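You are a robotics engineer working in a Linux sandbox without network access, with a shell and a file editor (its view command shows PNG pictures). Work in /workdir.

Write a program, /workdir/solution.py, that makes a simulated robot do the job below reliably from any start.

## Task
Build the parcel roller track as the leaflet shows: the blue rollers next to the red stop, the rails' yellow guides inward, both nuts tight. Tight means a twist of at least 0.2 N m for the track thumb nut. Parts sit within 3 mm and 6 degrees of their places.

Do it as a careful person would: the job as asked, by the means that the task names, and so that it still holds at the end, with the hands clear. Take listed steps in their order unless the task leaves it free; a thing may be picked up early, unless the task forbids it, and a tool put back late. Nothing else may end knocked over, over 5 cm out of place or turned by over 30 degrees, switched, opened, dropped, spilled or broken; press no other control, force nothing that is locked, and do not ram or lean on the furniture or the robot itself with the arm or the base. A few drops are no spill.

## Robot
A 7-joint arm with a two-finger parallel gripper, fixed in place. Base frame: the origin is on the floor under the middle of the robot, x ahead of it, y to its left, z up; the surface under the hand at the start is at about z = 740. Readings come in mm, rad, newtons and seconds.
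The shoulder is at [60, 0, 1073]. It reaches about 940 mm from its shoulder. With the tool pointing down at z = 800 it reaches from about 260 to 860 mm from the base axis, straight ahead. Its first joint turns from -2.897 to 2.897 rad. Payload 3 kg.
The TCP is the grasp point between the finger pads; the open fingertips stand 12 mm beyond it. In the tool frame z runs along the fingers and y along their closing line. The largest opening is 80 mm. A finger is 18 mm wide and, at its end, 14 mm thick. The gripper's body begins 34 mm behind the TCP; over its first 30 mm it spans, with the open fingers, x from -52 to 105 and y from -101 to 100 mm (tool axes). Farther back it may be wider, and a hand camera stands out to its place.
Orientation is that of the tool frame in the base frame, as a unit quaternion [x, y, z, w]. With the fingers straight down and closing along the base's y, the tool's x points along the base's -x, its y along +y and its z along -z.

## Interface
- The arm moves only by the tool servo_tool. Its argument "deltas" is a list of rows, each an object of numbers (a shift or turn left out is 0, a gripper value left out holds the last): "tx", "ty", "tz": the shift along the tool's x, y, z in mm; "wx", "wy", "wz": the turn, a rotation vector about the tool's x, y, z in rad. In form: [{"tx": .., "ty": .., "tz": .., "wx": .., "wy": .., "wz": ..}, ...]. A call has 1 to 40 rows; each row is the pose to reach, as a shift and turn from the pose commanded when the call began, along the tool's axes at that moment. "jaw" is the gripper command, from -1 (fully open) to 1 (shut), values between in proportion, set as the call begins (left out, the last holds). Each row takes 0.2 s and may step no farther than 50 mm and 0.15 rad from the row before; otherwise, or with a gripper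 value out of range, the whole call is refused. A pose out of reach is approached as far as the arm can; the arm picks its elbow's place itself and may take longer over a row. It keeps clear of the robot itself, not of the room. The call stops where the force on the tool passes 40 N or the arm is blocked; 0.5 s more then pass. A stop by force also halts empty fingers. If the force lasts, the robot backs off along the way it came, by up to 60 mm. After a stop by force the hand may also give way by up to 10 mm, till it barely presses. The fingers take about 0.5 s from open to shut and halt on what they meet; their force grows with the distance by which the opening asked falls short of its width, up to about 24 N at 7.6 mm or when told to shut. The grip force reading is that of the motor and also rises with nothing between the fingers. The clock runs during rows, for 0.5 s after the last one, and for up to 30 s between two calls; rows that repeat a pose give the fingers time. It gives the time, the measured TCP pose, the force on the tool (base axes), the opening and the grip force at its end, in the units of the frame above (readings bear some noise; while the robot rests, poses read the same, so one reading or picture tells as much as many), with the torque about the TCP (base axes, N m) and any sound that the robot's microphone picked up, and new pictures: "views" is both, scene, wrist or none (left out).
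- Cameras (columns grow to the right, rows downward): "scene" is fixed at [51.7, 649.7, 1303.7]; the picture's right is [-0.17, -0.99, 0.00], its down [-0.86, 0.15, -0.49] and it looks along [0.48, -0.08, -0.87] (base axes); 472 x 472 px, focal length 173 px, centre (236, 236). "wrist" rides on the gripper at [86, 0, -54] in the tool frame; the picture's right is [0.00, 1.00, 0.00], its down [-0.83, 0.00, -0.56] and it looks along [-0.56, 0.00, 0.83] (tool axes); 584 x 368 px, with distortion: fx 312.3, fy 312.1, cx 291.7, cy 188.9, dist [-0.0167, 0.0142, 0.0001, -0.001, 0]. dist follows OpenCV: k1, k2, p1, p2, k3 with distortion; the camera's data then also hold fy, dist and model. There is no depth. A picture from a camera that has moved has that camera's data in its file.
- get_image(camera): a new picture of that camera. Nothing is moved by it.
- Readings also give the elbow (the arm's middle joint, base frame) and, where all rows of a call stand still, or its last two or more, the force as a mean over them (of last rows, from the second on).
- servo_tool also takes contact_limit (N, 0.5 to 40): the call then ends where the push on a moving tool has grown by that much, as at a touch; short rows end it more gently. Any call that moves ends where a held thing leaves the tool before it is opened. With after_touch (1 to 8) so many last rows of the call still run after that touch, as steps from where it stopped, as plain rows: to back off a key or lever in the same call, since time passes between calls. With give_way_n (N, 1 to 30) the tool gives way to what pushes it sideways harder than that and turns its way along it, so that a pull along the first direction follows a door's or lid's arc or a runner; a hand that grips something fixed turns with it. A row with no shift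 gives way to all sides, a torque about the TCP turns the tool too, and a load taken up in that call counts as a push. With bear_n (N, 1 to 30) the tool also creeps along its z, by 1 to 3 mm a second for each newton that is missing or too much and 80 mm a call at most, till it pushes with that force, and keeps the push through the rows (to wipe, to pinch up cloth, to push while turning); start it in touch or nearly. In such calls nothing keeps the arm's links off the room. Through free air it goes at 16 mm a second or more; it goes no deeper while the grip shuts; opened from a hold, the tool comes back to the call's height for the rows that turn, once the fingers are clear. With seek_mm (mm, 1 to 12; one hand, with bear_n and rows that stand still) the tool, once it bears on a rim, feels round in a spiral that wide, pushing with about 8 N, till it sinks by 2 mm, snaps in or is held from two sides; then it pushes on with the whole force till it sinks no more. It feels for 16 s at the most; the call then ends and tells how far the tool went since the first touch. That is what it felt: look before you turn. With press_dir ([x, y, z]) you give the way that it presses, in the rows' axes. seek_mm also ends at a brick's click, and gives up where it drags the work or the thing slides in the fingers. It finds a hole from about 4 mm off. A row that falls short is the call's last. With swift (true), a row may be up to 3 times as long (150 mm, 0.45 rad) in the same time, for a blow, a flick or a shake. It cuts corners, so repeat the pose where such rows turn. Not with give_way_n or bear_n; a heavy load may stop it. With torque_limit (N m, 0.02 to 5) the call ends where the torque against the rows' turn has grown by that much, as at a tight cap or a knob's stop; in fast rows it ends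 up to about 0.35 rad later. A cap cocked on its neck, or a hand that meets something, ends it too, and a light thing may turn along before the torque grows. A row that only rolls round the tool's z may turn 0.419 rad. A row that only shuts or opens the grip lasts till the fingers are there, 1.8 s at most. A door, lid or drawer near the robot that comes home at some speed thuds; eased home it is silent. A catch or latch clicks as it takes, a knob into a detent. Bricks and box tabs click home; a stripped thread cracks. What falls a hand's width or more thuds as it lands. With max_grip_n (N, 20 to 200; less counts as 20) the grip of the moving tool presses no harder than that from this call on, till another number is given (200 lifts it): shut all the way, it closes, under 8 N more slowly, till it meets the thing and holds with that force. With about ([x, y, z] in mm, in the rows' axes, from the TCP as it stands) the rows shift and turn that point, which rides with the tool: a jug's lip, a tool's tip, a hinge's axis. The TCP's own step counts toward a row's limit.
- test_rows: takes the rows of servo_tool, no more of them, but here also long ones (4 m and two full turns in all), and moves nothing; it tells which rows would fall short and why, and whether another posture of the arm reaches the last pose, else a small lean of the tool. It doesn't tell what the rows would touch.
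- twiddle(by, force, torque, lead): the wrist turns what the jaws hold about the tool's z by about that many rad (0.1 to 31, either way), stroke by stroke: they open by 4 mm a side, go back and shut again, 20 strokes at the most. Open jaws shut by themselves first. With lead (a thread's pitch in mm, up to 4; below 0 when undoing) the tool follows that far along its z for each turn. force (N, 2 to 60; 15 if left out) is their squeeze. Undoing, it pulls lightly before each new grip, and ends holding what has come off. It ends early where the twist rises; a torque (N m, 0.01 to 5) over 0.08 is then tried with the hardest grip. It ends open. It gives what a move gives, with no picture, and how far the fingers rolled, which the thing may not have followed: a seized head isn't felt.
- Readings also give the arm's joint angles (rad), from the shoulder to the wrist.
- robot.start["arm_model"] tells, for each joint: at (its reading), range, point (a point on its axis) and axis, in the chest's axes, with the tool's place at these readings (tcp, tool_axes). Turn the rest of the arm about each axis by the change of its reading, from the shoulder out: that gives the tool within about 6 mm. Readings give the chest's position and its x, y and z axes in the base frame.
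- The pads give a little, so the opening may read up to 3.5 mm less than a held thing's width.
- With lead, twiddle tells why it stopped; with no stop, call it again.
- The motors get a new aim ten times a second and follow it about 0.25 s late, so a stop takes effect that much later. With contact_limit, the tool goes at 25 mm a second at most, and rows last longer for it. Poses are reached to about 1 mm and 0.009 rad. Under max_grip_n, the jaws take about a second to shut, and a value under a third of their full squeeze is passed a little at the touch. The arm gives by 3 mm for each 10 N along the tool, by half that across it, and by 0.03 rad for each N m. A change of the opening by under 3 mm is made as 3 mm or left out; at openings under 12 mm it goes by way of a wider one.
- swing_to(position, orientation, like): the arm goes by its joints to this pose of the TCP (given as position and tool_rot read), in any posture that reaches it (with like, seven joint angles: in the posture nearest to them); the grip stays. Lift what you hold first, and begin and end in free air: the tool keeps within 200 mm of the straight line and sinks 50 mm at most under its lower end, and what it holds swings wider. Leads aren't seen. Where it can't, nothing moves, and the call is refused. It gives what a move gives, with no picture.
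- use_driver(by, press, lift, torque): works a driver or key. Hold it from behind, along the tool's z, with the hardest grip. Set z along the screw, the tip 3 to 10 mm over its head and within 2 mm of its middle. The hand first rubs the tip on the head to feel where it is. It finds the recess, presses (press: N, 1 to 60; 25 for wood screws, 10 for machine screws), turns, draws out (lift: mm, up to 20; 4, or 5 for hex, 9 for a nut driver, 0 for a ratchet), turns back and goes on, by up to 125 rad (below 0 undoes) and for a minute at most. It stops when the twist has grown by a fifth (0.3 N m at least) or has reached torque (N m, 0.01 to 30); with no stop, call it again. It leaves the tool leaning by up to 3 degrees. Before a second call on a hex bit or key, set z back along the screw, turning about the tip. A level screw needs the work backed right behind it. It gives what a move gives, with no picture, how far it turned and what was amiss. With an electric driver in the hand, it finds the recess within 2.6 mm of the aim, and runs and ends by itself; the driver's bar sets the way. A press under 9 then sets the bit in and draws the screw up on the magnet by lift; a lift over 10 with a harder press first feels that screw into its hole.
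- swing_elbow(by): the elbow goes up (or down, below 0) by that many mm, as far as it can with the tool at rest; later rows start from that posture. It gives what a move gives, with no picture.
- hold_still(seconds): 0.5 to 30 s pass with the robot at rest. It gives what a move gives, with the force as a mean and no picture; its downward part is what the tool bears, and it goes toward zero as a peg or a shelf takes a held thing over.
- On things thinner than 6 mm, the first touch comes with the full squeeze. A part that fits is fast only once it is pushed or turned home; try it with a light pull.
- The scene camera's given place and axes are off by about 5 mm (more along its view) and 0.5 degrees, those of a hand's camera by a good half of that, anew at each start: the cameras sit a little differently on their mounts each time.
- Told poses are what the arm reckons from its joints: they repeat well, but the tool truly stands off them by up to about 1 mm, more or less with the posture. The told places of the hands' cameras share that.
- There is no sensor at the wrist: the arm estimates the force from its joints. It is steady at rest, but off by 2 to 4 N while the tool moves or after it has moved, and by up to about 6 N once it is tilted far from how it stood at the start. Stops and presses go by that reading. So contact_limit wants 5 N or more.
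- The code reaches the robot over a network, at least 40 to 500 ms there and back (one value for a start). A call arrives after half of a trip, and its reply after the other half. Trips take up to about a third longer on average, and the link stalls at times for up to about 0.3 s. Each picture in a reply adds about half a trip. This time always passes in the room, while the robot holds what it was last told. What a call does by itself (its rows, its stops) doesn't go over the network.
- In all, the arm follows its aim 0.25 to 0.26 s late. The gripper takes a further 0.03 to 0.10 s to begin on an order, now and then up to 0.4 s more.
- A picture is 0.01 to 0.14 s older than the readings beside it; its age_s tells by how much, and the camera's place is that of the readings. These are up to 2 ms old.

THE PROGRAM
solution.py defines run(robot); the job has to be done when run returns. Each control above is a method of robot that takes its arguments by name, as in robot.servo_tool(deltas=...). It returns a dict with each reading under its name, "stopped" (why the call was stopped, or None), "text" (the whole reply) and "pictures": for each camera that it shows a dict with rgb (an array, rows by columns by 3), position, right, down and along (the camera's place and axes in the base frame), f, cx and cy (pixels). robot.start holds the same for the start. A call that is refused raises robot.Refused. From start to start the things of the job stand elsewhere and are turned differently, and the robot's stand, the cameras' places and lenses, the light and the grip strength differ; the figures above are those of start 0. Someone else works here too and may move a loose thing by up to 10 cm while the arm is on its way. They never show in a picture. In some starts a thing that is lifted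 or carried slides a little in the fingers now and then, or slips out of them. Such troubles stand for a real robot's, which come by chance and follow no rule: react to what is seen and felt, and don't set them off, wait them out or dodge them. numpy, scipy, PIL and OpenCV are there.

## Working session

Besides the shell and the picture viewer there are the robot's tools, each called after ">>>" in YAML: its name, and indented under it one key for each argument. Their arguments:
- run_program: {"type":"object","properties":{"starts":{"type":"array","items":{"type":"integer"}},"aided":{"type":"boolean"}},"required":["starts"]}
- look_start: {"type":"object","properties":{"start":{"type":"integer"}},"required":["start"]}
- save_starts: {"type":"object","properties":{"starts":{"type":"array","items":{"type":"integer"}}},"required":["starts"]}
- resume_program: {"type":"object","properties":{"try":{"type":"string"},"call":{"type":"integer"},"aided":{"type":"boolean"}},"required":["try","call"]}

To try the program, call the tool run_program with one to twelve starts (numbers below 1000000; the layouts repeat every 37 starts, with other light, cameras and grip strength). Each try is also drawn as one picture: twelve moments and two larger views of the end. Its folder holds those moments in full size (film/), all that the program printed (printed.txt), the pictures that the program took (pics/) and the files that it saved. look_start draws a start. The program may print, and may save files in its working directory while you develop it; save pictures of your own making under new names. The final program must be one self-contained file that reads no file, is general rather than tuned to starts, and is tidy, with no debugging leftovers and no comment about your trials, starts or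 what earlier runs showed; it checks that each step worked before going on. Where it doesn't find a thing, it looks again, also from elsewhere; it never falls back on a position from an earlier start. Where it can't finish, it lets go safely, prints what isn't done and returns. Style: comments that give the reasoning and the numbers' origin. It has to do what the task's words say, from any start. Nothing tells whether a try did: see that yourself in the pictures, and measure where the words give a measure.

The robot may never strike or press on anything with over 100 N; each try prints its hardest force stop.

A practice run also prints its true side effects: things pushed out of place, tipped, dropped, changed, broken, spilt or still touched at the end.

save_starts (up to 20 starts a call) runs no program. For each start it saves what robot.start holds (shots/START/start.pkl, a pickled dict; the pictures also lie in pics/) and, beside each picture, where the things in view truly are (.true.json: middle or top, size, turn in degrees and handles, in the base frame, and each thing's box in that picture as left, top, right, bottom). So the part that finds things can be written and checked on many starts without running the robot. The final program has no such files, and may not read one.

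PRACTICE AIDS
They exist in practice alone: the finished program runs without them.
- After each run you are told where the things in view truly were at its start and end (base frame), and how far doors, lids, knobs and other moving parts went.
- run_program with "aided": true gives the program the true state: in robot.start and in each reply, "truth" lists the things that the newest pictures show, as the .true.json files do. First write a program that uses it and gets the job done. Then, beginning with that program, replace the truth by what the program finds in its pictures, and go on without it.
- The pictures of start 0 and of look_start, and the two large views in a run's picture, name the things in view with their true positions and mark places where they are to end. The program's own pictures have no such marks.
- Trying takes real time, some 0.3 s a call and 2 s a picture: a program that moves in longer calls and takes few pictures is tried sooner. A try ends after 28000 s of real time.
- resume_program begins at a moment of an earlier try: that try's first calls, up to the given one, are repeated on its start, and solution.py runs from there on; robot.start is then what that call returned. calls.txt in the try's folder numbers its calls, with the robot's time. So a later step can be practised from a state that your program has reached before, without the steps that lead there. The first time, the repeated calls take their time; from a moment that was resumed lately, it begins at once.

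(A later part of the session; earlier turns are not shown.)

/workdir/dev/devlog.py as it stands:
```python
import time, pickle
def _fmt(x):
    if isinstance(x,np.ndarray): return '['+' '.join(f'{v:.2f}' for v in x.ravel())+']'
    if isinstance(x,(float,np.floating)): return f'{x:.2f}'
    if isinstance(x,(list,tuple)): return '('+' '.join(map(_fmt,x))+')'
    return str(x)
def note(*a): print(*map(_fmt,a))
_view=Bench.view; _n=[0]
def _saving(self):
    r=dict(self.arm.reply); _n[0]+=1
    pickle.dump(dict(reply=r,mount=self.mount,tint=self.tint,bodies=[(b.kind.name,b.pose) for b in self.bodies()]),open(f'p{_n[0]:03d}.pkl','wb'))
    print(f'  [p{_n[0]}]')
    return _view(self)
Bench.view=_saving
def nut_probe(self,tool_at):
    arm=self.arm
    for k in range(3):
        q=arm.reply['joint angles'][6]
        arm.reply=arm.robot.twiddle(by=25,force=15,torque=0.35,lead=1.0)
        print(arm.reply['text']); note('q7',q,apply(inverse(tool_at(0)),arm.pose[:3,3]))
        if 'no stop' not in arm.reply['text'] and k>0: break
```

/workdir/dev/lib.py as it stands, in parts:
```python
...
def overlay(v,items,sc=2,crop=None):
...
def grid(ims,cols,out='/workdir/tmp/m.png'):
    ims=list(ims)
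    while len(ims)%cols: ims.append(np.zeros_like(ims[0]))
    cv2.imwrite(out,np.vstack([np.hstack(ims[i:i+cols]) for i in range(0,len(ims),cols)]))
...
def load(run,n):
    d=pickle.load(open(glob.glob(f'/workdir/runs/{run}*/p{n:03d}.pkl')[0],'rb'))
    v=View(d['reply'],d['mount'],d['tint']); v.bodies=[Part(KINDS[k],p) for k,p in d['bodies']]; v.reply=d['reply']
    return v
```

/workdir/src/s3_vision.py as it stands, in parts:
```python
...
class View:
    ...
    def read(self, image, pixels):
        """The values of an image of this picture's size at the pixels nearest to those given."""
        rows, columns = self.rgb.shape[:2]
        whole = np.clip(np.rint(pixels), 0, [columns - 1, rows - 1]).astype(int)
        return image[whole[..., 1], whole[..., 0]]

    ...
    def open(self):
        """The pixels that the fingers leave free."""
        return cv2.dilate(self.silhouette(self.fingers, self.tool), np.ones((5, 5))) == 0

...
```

```bash
cd /workdir; sed -i "s/^def note(\*a): print(\*map(_fmt,a))/_log=open('log.txt','w')\ndef note(*a): print(*map(_fmt,a),file=_log,flush=True)/; s/    print(f'  \[p{_n\[0\]}\]')/    _log.write(f'[p{_n[0]}]')/" dev/devlog.py; for s in 1 2 3 4; do echo == $s; grep -E "^[a-z].*: [a-z]|DROP|NOT DONE|survey|gone|SHORT|blocked|seek|calibr" runs/017_start$s/printed.txt | cut -c1-150; done
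```

```text
== 1
calibrated [91.40 0.22 -55.85] (0.95 0.81) [354.54 605.89 739.74] -59.06
survey 4 Counter({'block': 10, 'steel roller': 3, 'nut': 2, 'rail': 2, 'blue roller': 2, 'stop': 1})
  gone block [412.47 212.65 751.33] 0.00 (0.04 0.00 0.00 1.00)
block at 0 in the near wall: the part is no longer where it was 79.9
   SHORT [248.34 658.50 803.75] [291.47 -10.23 -37.90] [0.17 0.27 6.66] [-0.12 0.64 0.96 2.20 -0.84 0.73 -0.56]
block at -100 in the near wall: stopped in row 11: the held thing left the tool; the commanded pose is now the measured one 0.0
  DROP block [407.29 413.93 825.73] [191.69 -53.72 86.08]
  gone block [326.66 520.29 781.33] 0.25 (0.42 0.50 0.13 0.72)
  gone block [428.06 382.58 750.67] 0.43 (0.43 1.00 0.18 1.00)
  blocked [0.78 0.29 -7.74] [0.00 -0.10 1.80]
  seek [1.59 -1.28 -0.75] [0.20 2.80 0.40] (time_s: 237.8 position: [248.3, 657.6, 790.5])
  blocked [0.35 0.44 -7.39] [1.40 0.10 -0.70]
  seek [0.68 -0.79 -0.39] [-1.10 2.10 1.00] (time_s: 260.4 position: [351.1, 486.6, 785.9])
  gone steel roller [98.17 756.68 759.06] 0.46 (0.90 0.41 0.00 1.00)
steel roller at -100: the part is no longer where it was 79.6
  gone steel roller [145.74 786.07 759.06] 0.28 (0.59 0.38 0.00 1.00)
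  gone blue roller [50.69 727.14 759.06] 0.46 (0.46 1.00 0.10 1.00)
steel roller at -50: the part is no longer where it was 79.9
  gone steel roller [239.46 843.47 759.06] 0.44 (0.92 0.38 0.00 0.95)
steel roller at 0: the part is no longer where it was 79.9
  gone steel roller [238.53 843.00 759.06] 0.49 (0.92 0.43 0.00 0.95)
steel roller at 0: the part is no longer where it was 79.9
  gone steel roller [238.79 842.70 759.06] 0.48 (0.95 0.41 0.00 0.97)
steel roller at 0: the part is no longer where it was 79.9
   SHORT [421.50 495.28 836.14] [-1.88 -150.97 -37.77] [-0.01 -0.15 70.43] [0.84 0.37 -0.14 2.13 0.08 0.65 1.33]
red stop: stopped in row 5: the held thing left the tool; the commanded pose is now the measured one 0.0
  DROP stop [500.52 366.96 845.70] [280.18 2.30 105.76]
   SHORT [297.25 590.51 828.17] [109.93 173.45 -14.15] [-0.30 -0.43 159.10] [1.46 0.14 -0.22 2.63 0.08 0.38 1.83]
near rail: stopped in row 5: the held thing left the tool; the commanded pose is now the measured one 0.0
  DROP rail [192.52 416.94 837.82] [78.49 -236.22 98.25]
  blocked [-0.35 -0.51 -6.47] [-0.10 -0.20 1.40]
  seek [-0.30 -0.60 -6.47] [0.50 0.80 0.60] (time_s: 677.8 position: [285.0, 564.1, 825.5])
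== 2
calibrated [86.24 -0.44 -54.28] (0.90 0.79) [384.16 608.55 740.10] -42.32
  gone block [516.88 404.94 751.33] 0.18 (0.57 0.25 0.02 1.00)
survey 9 Counter({'block': 10, 'steel roller': 3, 'nut': 2, 'blue roller': 2, 'rail': 2, 'stop': 1})
  blocked [-0.55 0.24 -6.73] [-0.10 -2.10 0.70]
  seek [0.10 0.14 0.26] [0.80 -0.10 -0.20] (time_s: 90.7 position: [426.9, 655.9, 785.0])
  gone steel roller [32.79 677.03 759.06] 0.28 (0.87 0.26 0.00 1.00)
steel roller at -100: the part is no longer where it was 80.0
  gone steel roller [32.63 677.15 759.06] 0.26 (0.84 0.25 0.00 1.00)
steel roller at -100: the part is no longer where it was 79.7
  gone steel roller [32.57 677.87 759.06] 0.24 (0.83 0.23 0.00 1.00)
steel roller at -100: the part is no longer where it was 80.0
  gone steel roller [32.65 677.15 759.06] 0.25 (0.82 0.24 0.00 1.00)
steel roller at -100: the part is no longer where it was 80.0
  gone steel roller [32.61 677.13 759.06] 0.29 (0.91 0.26 0.00 1.00)
steel roller at -100: the part is no longer where it was 79.4
  gone steel roller [32.77 677.16 759.06] 0.23 (0.86 0.22 0.00 1.00)
steel roller at -100: the part is no longer where it was 80.0
NOT DONE steel roller at -100
  gone steel roller [32.69 676.91 759.06] 0.27 (0.84 0.25 0.00 1.00)
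steel roller at -50: the part is no longer where it was 80.0
  gone steel roller [32.76 677.34 759.06] 0.29 (0.88 0.26 0.00 1.00)
steel roller at -50: the part is no longer where it was 79.7
  gone steel roller [32.50 677.09 759.06] 0.25 (0.81 0.24 0.00 1.00)
steel roller at -50: the part is no longer where it was 79.7
  gone steel roller [32.81 677.51 759.06] 0.29 (0.90 0.26 0.00 1.00)
steel roller at -50: the part is no longer where it was 80.0
  gone steel roller [32.31 677.18 759.06] 0.27 (0.82 0.26 0.00 1.00)
steel roller at -50: the part is no longer where it was 80.0
  gone steel roller [32.63 677.46 759.06] 0.27 (0.86 0.26 0.00 1.00)
steel roller at -50: the part is no longer where it was 80.0
NOT DONE steel roller at -50
  gone steel roller [64.13 724.00 759.06] 0.22 (0.75 0.24 0.00 1.00)
steel roller at 0: the part is no longer where it was 80.0
  gone steel roller [32.97 677.31 759.06] 0.29 (0.86 0.27 0.00 1.00)
steel roller at 0: the part is no longer where it was 79.7
  gone steel roller [32.79 676.80 759.06] 0.21 (0.79 0.22 0.00 1.00)
steel roller at 0: the part is no longer where it was 79.7
  gone steel roller [32.76 677.25 759.06] 0.27 (0.86 0.25 0.00 1.00)
steel roller at 0: the part is no longer where it was 80.0
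  gone steel roller [32.75 677.60 759.06] 0.29 (0.90 0.26 0.00 1.00)
steel roller at 0: the part is no longer where it was 80.0
  gone steel roller [32.78 677.56 759.06] 0.26 (0.85 0.25 0.00 1.00)
steel roller at 0: the part is no longer where it was 80.0
NOT DONE steel roller at 0
  gone steel roller [64.01 723.82 759.06] 0.45 (0.91 0.40 0.00 0.81)
   SHORT [480.36 521.59 836.72] [36.05 -37.84 -38.65] [0.04 0.36 30.16] [0.55 0.53 0.30 1.89 -0.22 0.76 0.67]
red stop: stopped in row 13: the held thing left the tool; the commanded pose is now the measured one 0.0
  DROP stop [483.50 469.20 846.80] [167.11 -36.24 106.58]
NOT DONE red stop
  blocked [-0.70 0.17 -6.05] [-1.40 -0.10 -0.50]
  seek [-0.84 0.16 -5.95] [-0.80 0.00 -0.70] (time_s: 521.5 position: [438.7, 668.0, 824.8])
  blocked [-0.08 0.12 -6.35] [-1.10 0.70 0.70]
  seek [-0.00 0.05 -6.26] [-0.20 0.70 -1.30] (time_s: 678.0 position: [330.1, 548.8, 824.8])
== 3
calibrated [83.11 0.72 -51.77] (0.88 0.78) [348.63 603.69 739.96] -53.50
survey 4 Counter({'block': 10, 'steel roller': 3, 'nut': 2, 'rail': 2, 'blue roller': 2, 'stop': 1})
  gone steel roller [23.13 696.72 759.06] 0.30 (0.91 0.27 0.00 1.00)
steel roller at -100: the part is no longer where it was 79.9
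  gone steel roller [23.07 696.55 759.06] 0.37 (0.87 0.34 0.00 1.00)
steel roller at -100: the part is no longer where it was 79.6
  gone steel roller [22.96 696.48 759.06] 0.37 (0.89 0.33 0.00 1.00)
steel roller at -100: the part is no longer where it was 79.6
  gone steel roller [22.96 696.51 759.06] 0.37 (0.89 0.34 0.00 1.00)
steel roller at -100: the part is no longer where it was 79.6
  gone steel roller [23.26 696.59 759.06] 0.34 (0.90 0.31 0.00 1.00)
steel roller at -100: the part is no longer where it was 79.6
  gone steel roller [23.10 696.63 759.06] 0.34 (0.91 0.30 0.00 1.00)
steel roller at -100: the part is no longer where it was 80.1
NOT DONE steel roller at -100
  gone steel roller [23.17 696.06 759.06] 0.34 (0.89 0.30 0.00 1.00)
steel roller at -50: the part is no longer where it was 80.1
  gone steel roller [23.29 696.63 759.06] 0.38 (0.91 0.33 0.00 1.00)
steel roller at -50: the part is no longer where it was 80.1
  gone steel roller [64.70 734.15 759.06] 0.49 (0.87 0.46 0.00 0.81)
  gone steel roller [22.99 696.26 759.06] 0.38 (0.92 0.34 0.00 1.00)
steel roller at -50: the part is no longer where it was 79.6
  gone steel roller [23.13 696.80 759.06] 0.37 (0.90 0.33 0.00 1.00)
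steel roller at -50: the part is no longer where it was 79.6
  gone steel roller [23.23 696.06 759.06] 0.36 (0.92 0.31 0.00 1.00)
steel roller at -50: the part is no longer where it was 79.9
  gone steel roller [23.54 696.26 759.06] 0.41 (0.91 0.36 0.00 1.00)
steel roller at -50: the part is no longer where it was 80.1
NOT DONE steel roller at -50
  gone steel roller [65.05 733.78 759.06] 0.47 (0.83 0.46 0.00 0.81)
  gone steel roller [22.86 696.84 759.06] 0.38 (0.89 0.34 0.00 1.00)
steel roller at 0: the part is no longer where it was 80.1
  gone steel roller [23.05 696.49 759.06] 0.32 (0.88 0.29 0.00 1.00)
steel roller at 0: the part is no longer where it was 80.1
  gone steel roller [23.20 696.58 759.06] 0.36 (0.90 0.31 0.00 1.00)
steel roller at 0: the part is no longer where it was 79.9
  gone steel roller [23.14 696.37 759.06] 0.36 (0.90 0.32 0.00 1.00)
steel roller at 0: the part is no longer where it was 79.6
  gone steel roller [23.26 696.41 759.06] 0.41 (0.95 0.35 0.00 1.00)
steel roller at 0: the part is no longer where it was 80.1
  gone steel roller [23.12 696.68 759.06] 0.38 (0.90 0.34 0.00 1.00)
steel roller at 0: the part is no longer where it was 80.1
NOT DONE steel roller at 0
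  blocked [-0.56 0.05 -13.05] [-2.50 0.00 0.00]
  seek [-1.15 1.67 2.15] [-2.00 -3.20 7.70] (time_s: 525.8 position: [384.0, 649.9, 804.2])
== 4
calibrated [84.51 1.94 -49.80] (0.89 0.76) [312.95 595.26 739.88] -42.80
survey 8 Counter({'block': 10, 'steel roller': 3, 'nut': 2, 'rail': 2, 'blue roller': 2, 'stop': 1})
  gone block [321.46 307.48 751.33] 0.00 (0.05 0.00 0.00 1.00)
block at -100 in the far wall: the part is no longer where it was 80.0
  blocked [0.25 0.19 -6.60] [-1.40 -3.80 0.80]
  seek [0.97 -0.65 -0.32] [-0.10 1.00 1.50] (time_s: 158.8 position: [282.9, 709.3, 786.3])
  gone steel roller [69.41 696.62 759.06] 0.41 (0.74 0.44 0.00 0.82)
NOT DONE far rail
  blocked [-0.30 0.43 -6.20] [0.50 -1.60 2.10]
  seek [-0.23 0.50 -6.20] [0.30 -0.40 0.30] (time_s: 617.9 position: [258.2, 536.5, 825.8])
```

View /workdir/runs/017_start1/film.png

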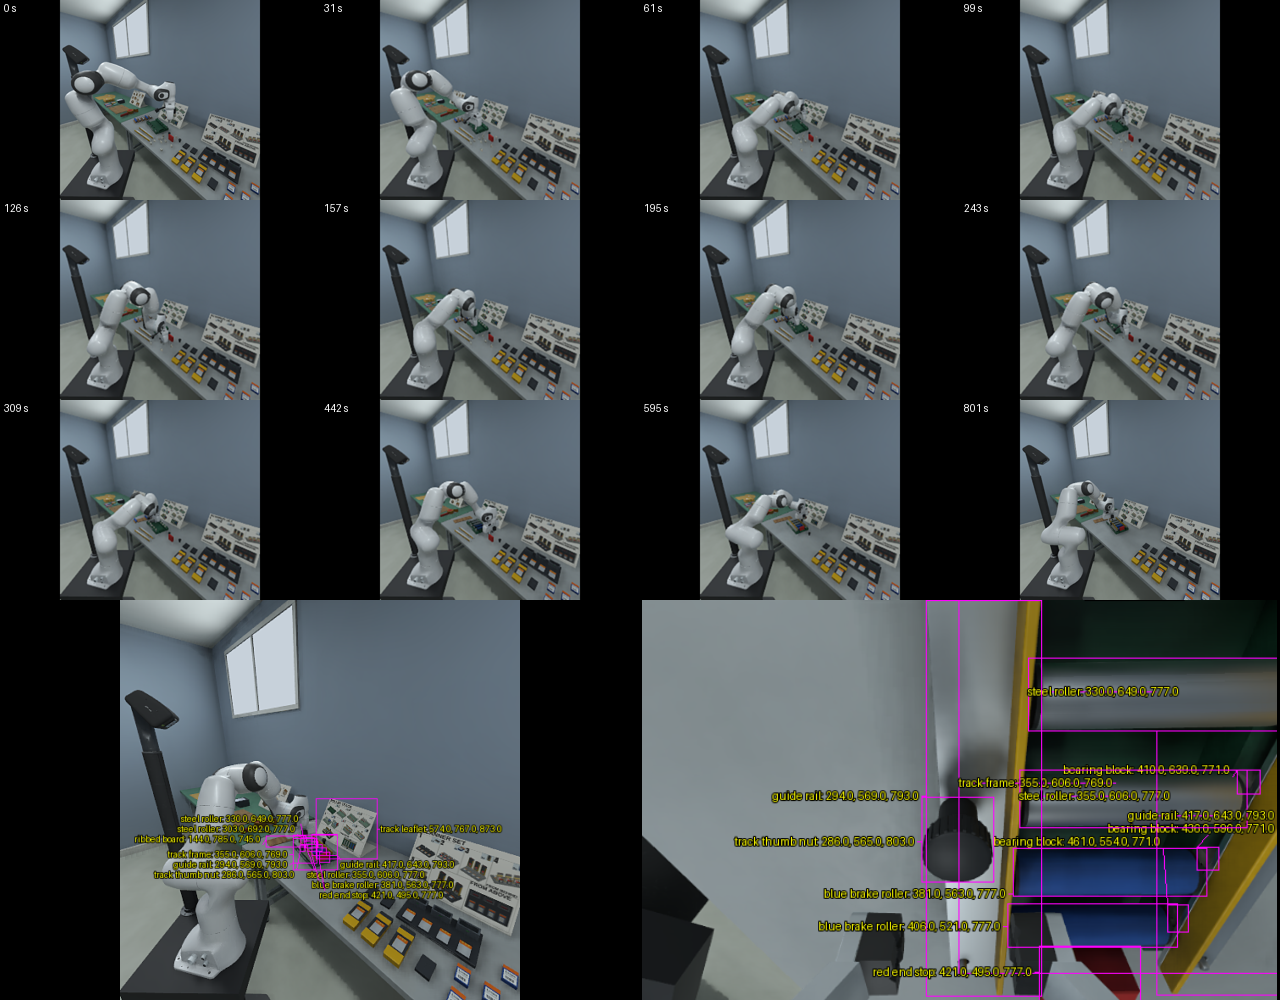

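```bash
cd /workdir; f() { grep -vE "^(time_s|position|tool_rot|contact_force|mean force|moment|width|grasp_force|joint angles|elbow|chest|fingers rolled|strokes)|^  \[p|   stop:|  gone|  new|no longer" $1; }; f runs/017_start1/printed.txt | awk '/^steel roller at -100/{p=1} p' | cut -c1-135 | head -90; echo; f runs/017_start3/printed.txt | awk '/^red stop/{p=1} p' | cut -c1-135 | head -40
```

```text
steel roller at -100 262.40 38
  plan cost 0.92 [98.17 756.68 759.06] width 26 lean 0.00 yaws (35 -40) room 8.00
  hover [0.00 0.00 0.00] 0 GONE
  plan cost 0.92 [97.69 755.84 759.06] width 26 lean 0.00 yaws (35 -40) room 8.00
  hover [0.00 0.00 0.00] 0 ()
  shut 25.20 34.90 [-0.16 0.71 -0.54]
  in hand [-0.28 -0.06 -0.07] across [-0.12 -0.06 -0.18] [-0.00 -0.10 0.33] 0.81 0.50
  frame [0.28 -0.52 -0.11] -0.09 (0.84 84)
  settled [-0.16 -0.27 -0.22] [0.80 0.90 0.00]
  press 2.62 [0.40 0.60 4.00]
  down [0.17 -0.42 -0.52] [0.10 1.30 0.90]
  placed [-0.41 -0.35 0.17] (0.88 157)
steel roller at -50 289.70 41
  plan cost 1.35 [145.74 786.07 759.06] width 26 lean 5.00 yaws (38 -37) room 5.36
  hover [0.00 0.00 0.00] 0 GONE
  plan cost 1.35 [143.56 784.47 759.06] width 26 lean 5.00 yaws (38 -37) room 5.36
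  hover [0.00 0.00 0.00] 0 ()
  shut 25.20 35.20 [0.49 0.01 0.44]
  in hand [-0.61 -0.07 -0.19] across [-0.28 -0.07 -0.41] [0.00 0.09 -0.23] 0.82 0.31
  frame [-0.15 0.34 -0.03] 0.08 (0.92 97)
  settled [0.33 0.31 0.24] [0.70 0.90 -1.40]
  press 2.46 [-0.10 0.00 4.70]
  down [-0.34 0.27 -0.65] [0.20 0.70 1.30]
  placed [0.07 0.51 0.11] (0.88 157)
steel roller at 0 315.50 44
  plan cost 21.50 [239.46 843.47 759.06] width 26 lean 30.38 yaws (-135 -33) room 3.41
  hover [0.00 0.00 0.00] 0 GONE
  plan cost 21.29 [238.53 843.00 759.06] width 26 lean 30.38 yaws (-135 -33) room 3.41
  hover [0.00 0.00 0.00] 0 GONE
  plan cost 21.20 [238.79 842.70 759.06] width 26 lean 30.38 yaws (-135 -33) room 3.41
  hover [0.00 0.00 0.00] 0 GONE
  plan cost 21.31 [238.77 842.93 759.06] width 26 lean 30.38 yaws (-135 -33) room 3.41
  hover [0.00 0.00 0.00] 0 ()
  shut 25.20 35.50 [0.16 -0.44 0.01]
  in hand [-0.51 0.10 1.58] across [0.58 0.10 0.82] [0.01 1.43 -0.06] 0.75 0.77
  frame [-0.04 -0.21 0.41] -0.07 (0.94 170)
  settled [0.46 -0.28 -0.37] [-0.10 -1.40 -1.20]
  press 1.35 [0.00 -0.90 2.20]
  down [-0.08 -0.47 0.36] [0.00 -0.90 0.30]
  placed [0.37 0.19 0.12] (0.74 122)
blue roller at 50 383.10 60
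  plan cost 1.00 [48.91 725.93 759.06] width 26 lean 0.00 yaws (31 -29) room 8.00
  hover [-1.07 -0.74 0.00] 1.94 ()
  shut 25.20 34.80 [-0.19 -0.66 -0.24]
  in hand [-0.43 -0.06 -0.20] across [-0.23 -0.05 -0.34] [0.00 -0.10 0.14] 0.70 0.39
  frame [0.19 -0.16 0.02] 0.11 (0.90 139)
  settled [-0.09 0.04 -0.88] [-0.20 0.50 -0.60]
  press 1.78 [0.30 0.60 3.00]
  down [-0.02 -0.27 0.22] [0.00 0.70 0.60]
  placed [0.40 -0.27 -0.05] (0.88 157)
blue roller at 100 401.10 61
  plan cost 4.51 [191.20 813.93 759.06] width 26 lean 15.00 yaws (41 -25) room 5.88
  hover [-0.01 0.33 0.00] 1.88 ()
  shut 24.80 35.20 [-0.11 -0.02 -0.22]
  in hand [0.14 -0.06 -0.25] across [-0.07 -0.06 -0.11] [0.00 0.36 0.00] 0.75 0.54
  frame [-0.24 0.22 0.11] -0.10 (0.85 80)
  settled [0.17 -0.08 0.29] [-0.10 0.90 0.40]
  press 1.69 [0.10 0.90 1.30]
  down [-0.11 0.49 -0.21] [0.20 0.90 0.00]
  placed [-0.50 -0.42 -0.19] (0.77 143)
red stop 420.80 63
  plan cost 1.12 [513.28 346.80 772.00] width 14 lean 0.00 yaws (-88 -23) room 50.00
  hover [-0.48 0.20 0.00] 1.88 ()
  shut 13.30 34.60 [-0.44 -0.24 0.80]
   SHORT [421.50 495.28 836.14] [-1.88 -150.97 -37.77] [-0.01 -0.15 70.43] [0.84 0.37 -0.14 2.13 0.08 0.65 1.33]
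red stop: stopped in row 5: the held thing left the tool; the commanded pose is now the measured one 0.0
  DROP stop [500.52 366.96 845.70] [280.18 2.30 105.76]
  plan cost 1.12 [513.21 345.63 772.00] width 14 lean 0.00 yaws (-88 -23) room 50.00
  hover [-0.01 0.06 0.00] 1.89 ()
  shut 13.60 35.80 [0.40 -0.32 -0.30]
  in hand [0.25 -0.03 4.24] across [2.23 -0.03 2.40] [-0.05 1.63 0.09] 1.00 0.58
  frame [0.09 -0.20 -0.37] 0.12 (0.88 126)
  settled [0.31 0.33 -0.81] [-0.20 0.20 0.20]
  press 3.71 [-2.50 -2.30 7.30]
  down [0.77 -0.08 -1.73] [-1.00 0.00 0.50]
  placed [-0.12 -0.59 0.21] (0.99 72)
near rail 456.70 64
  plan cost 1.94 [189.73 412.46 758.00] width 4 lean 0.00 yaws (-113 53) room 11.60
  hover [0.62 0.10 0.00] 1.72 ()
  shut 3.40 35.00 [-0.24 0.31 0.00]
   SHORT [297.25 590.51 828.17] [109.93 173.45 -14.15] [-0.30 -0.43 159.10] [1.46 0.14 -0.22 2.63 0.08 0.38 1.83]
near rail: stopped in row 5: the held thing left the tool; the commanded pose is now the measured one 0.0
  DROP rail [192.52 416.94 837.82] [78.49 -236.22 98.25]
  plan cost 1.93 [193.39 407.88 758.00] width 4 lean 0.00 yaws (-113 53) room 11.60
  hover [0.11 0.30 0.00] 1.85 ()
  shut 3.70 35.30 [-0.53 -0.35 1.00]
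  in hand [-0.08 0.01 2.11] across [1.00 0.01 1.25] [0.16 -0.79 -0.02] 0.77 0.54
  frame [0.02 0.68 -0.48] 0.08 (0.94 72)
  settled [0.30 0.12 0.28] [0.20 -0.60 -0.40]
  press 2.43 [0.10 -0.90 3.60]

red stop 439.50 78
  plan cost 1.04 [513.65 357.67 772.00] width 14 lean 0.00 yaws (74 -17) room 50.00
  hover [0.17 -0.05 0.00] 1.98 ()
  shut 13.40 33.20 [0.17 0.41 0.20]
  in hand [0.31 -0.05 -0.30] across [0.00 -0.05 0.00] [0.42 -0.03 -0.36] 1.00 0.73
  frame [-0.50 0.43 0.06] -0.24 (0.91 132)
  settled [0.07 -0.13 -0.02] [-0.50 -0.10 0.90]
  press 2.02 [-1.10 -0.40 3.00]
  down [0.42 0.25 -0.32] [-1.20 1.30 -1.20]
  placed [-0.17 -0.42 0.12] (0.99 72)
near rail 460.60 78
  plan cost 2.76 [241.16 456.74 758.00] width 4 lean 0.00 yaws (-117 58) room 11.60
  hover [0.20 0.34 0.00] 1.87 ()
  shut 3.50 32.80 [-0.18 0.11 0.30]
  in hand [0.08 0.02 0.09] across [0.08 0.02 0.09] [0.01 0.30 0.06] 0.77 0.81
  frame [0.18 0.01 -0.93] 0.48 (0.98 111)
  settled [0.27 -0.12 0.83] [-1.70 -1.10 -1.30]
  press 2.17 [-1.70 -1.80 4.90]
  down [0.55 -0.16 -0.17] [-1.20 -0.60 1.50]
  placed [0.34 -0.12 0.06] (1.00 181)
far rail 489.80 79
  plan cost 1.23 [187.63 393.54 758.00] width 4 lean 0.00 yaws (60 65) room 11.60
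  hover [0.35 0.06 0.00] 1.87 ()
  shut 3.50 32.50 [-0.11 -0.28 -0.50]
  in hand [-0.36 -0.06 0.32] across [0.01 -0.06 0.01] [-0.05 0.25 0.06] 0.76 0.88
  frame [1.14 0.12 1.91] -0.31 (0.96 100)
  settled [0.28 -0.12 -0.46] [-2.00 -0.60 0.30]
  blocked [-0.56 0.05 -13.05] [-2.50 0.00 0.00]
  seek [-1.15 1.67 2.15] [-2.00 -3.20 7.70] (time_s: 525.8 position: [384.0, 649.9, 804.2])
  down [-1.15 1.67 2.15] [-2.00 -3.20 7.70]
  placed [0.07 0.53 -0.10] (0.47 123)
far nut 529.00 79
  plan cost 0.78 [541.62 453.08 756.00] width 27 lean 0.00 yaws (-28 -25) room 17.05
  hover [0.42 0.52 0.00] 1.54 ()
  shut 25.50 33.20 [0.14 -0.38 0.40]
  in hand [0.32 -0.04 -0.87] across [-0.30 -0.05 -0.36] [-0.09 0.96 -0.00] 0.78 0.76
  frame [-0.15 -2.28 2.33] 0.07 (0.80 99)
  settled [0.07 -0.18 -0.07] [-0.20 -1.50 -0.50]
  press 4.47 [-1.10 2.20 7.00]
  down [-1.57 0.98 -2.46] [0.90 5.60 0.20]
```

```bash
cd /workdir; for s in 1 2 3 4; do awk '/^steel roller at -100/{exit} /^block at .* wall [0-9]/{printf "\n%s %s: ",$3,$6} /in hand/{printf "H%s %s %s ",$7,$8,$9; printf "t%s,%s,%s ",$10,$11,$12} /^  frame/{printf "F%s %s %s %s ",$2,$3,$4,$5} /settled/{printf "S%s %s ",$2,$3} /press/{printf "P%s ",$2} /^  down/{printf "D%s %s ",$2,$3} /blocked/{printf "BLOCKED "} /placed/{printf "=%s %s",$2,$3}' runs/017_start$s/printed.txt | tr -d '[]' | grep -E "BLOCK|^0 |^100 far"; done; grep -B3 -A3 "NOT DONE far rail" runs/017_start4/printed.txt;  grep -A8 "DROP" runs/017_start2/printed.txt | cut -c1-150
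```

```text
0 far: H0.21 -0.12 0.26 t0.11,0.53,-0.32 F-0.04 0.05 0.09 0.03 S0.34 0.18 P1.80 D0.09 0.02 =-0.03 -0.24
100 far: H-0.18 -0.04 -0.23 t-0.14,0.47,0.02 F0.15 -0.45 0.38 0.24 S0.02 -0.00 P2.10 D0.11 0.05 =-0.36 -0.21
0 near: H0.17 -0.06 0.22 t-0.21,0.19,-0.04 F0.27 0.79 -0.31 -0.18 S-0.50 -0.10 P2.04 D0.01 0.21 =-0.24 -0.03
-100 near: H1.02 -0.06 1.28 t0.05,0.65,0.15 F-0.18 0.33 0.22 -0.11 S0.47 0.02 BLOCKED D1.59 -1.28 =0.57 -0.91
100 near: H-0.02 -0.06 -0.03 t-0.01,0.33,0.28 F-0.08 0.13 -0.33 0.10 S-0.14 0.35 BLOCKED D0.68 -0.79 =0.32 -0.68
0 far: H-0.03 -0.06 -0.04 t-0.18,0.86,-0.30 F-0.07 -0.02 0.20 -0.04 S0.09 0.43 BLOCKED D0.10 0.14 =-0.35 -0.21
100 far: H0.07 -0.05 0.09 t-0.33,0.78,-0.44 F0.02 -0.15 0.06 0.21 S-0.09 -0.13 P1.74 D-0.03 0.08 =-0.33 -0.40
0 near: H-0.07 -0.05 -0.08 t-0.24,0.36,0.17 F0.24 -0.12 0.06 -0.06 S0.16 0.52 P1.55 D-0.13 0.65 =-0.39 0.31
0 far: H0.01 -0.08 0.01 t-0.13,0.79,0.38 F-0.11 0.07 -0.39 0.07 S0.05 0.02 P2.42 D0.31 0.34 =-0.22 0.14
100 far: H0.13 -0.06 0.16 t-0.25,0.19,-0.04 F0.27 0.15 -0.08 0.04 S0.40 0.18 P2.03 D-0.12 0.04 =-0.48 0.22
0 near: H-0.13 -0.07 -0.17 t-0.06,1.90,0.09 F-0.21 0.09 0.08 0.02 S-0.15 0.14 P2.10 D-0.03 0.26 =-0.54 0.13
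0 far: H-0.01 -0.14 -0.01 t0.23,0.67,-0.52 F0.04 0.27 0.30 0.06 S0.35 -0.15 P1.83 D0.29 -0.23 =-0.05 -0.44
-100 far: H-0.04 -0.13 -0.05 t0.13,1.01,-0.38 F-0.25 0.43 -0.22 -0.07 S-0.44 -0.27 BLOCKED D0.97 -0.65 =0.67 -0.37
100 far: H-0.14 -0.05 -0.19 t-0.20,0.25,0.10 F0.01 -0.53 0.61 0.09 S-0.37 0.02 P2.03 D0.33 0.05 =-0.08 0.01
0 near: H0.06 -0.14 0.08 t0.03,0.46,0.01 F-0.15 -0.02 -0.37 -0.06 S0.05 0.11 P1.83 D0.06 -0.17 =0.29 0.13
  [p68]
  placed [-0.18 -0.08 -0.07] (0.97 132)
far rail 438.60 47
NOT DONE far rail
far nut 438.60 48
  plan cost 0.61 [563.95 491.57 756.00] width 27 lean 0.00 yaws (1 -3) room 23.00
  [p69]
  DROP stop [483.50 469.20 846.80] [167.11 -36.24 106.58]
  [p90]
  new stop [486.54 428.46 747.00] 95.44 up [-1.00 0.00 0.00] (0.75 1.00 0.24 1.00)
  [p91]
NOT DONE red stop
near rail 453.30 90
  plan cost 1.33 [155.97 444.28 758.00] width 4 lean 0.00 yaws (52 -106) room 11.60
  [p92]
  hover [0.49 0.39 0.00] 1.99 ()
```

```bash
cd /workdir; python - <<'E'
exec(open('dev/lib.py').read())
import json
ims=[]
for n in (90,91):
    v=load('017_start2',n); ims.append(overlay(v,[],5,((488,422,750),330)))
import re
txt=open('runs/017_start3/printed.txt').read(); n=int(re.findall(r'red stop \d.*?\[p\d+\].*?\[p(\d+)\]',txt,re.S)[0])
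v=load('017_start3',n); ims.append(overlay(v,[],3,(v.tool[:3,3]-(0,0,25),330)))
grid(ims,3)
S={}
for f in glob.glob('shots/*/pics/*scene*.true.json'):
    t=json.load(open(f)); t=t if isinstance(t,list) else t['things']
    for x in t: S[x['name']]=(x.get('size'),x.get('centre',[0,0,0])[2])
print(S)
E
```

```text
{'track frame': ([284.0, 178.0, 58.0], 769.0), 'bearing block': ([20.0, 12.0, 22.0], 751.0), 'steel roller': ([26.0, 139.0, 26.0], 759.0), 'blue brake roller': ([26.0, 139.0, 26.0], 759.0), 'guide rail': ([270.0, 34.0, 22.0], 751.0), 'red end stop': ([14.0, 60.0, 63.0], 771.0), 'track thumb nut': ([27.0, 27.0, 32.0], 756.0), 'hand scanner': ([56.0, 150.0, 22.0], 751.0)}
```

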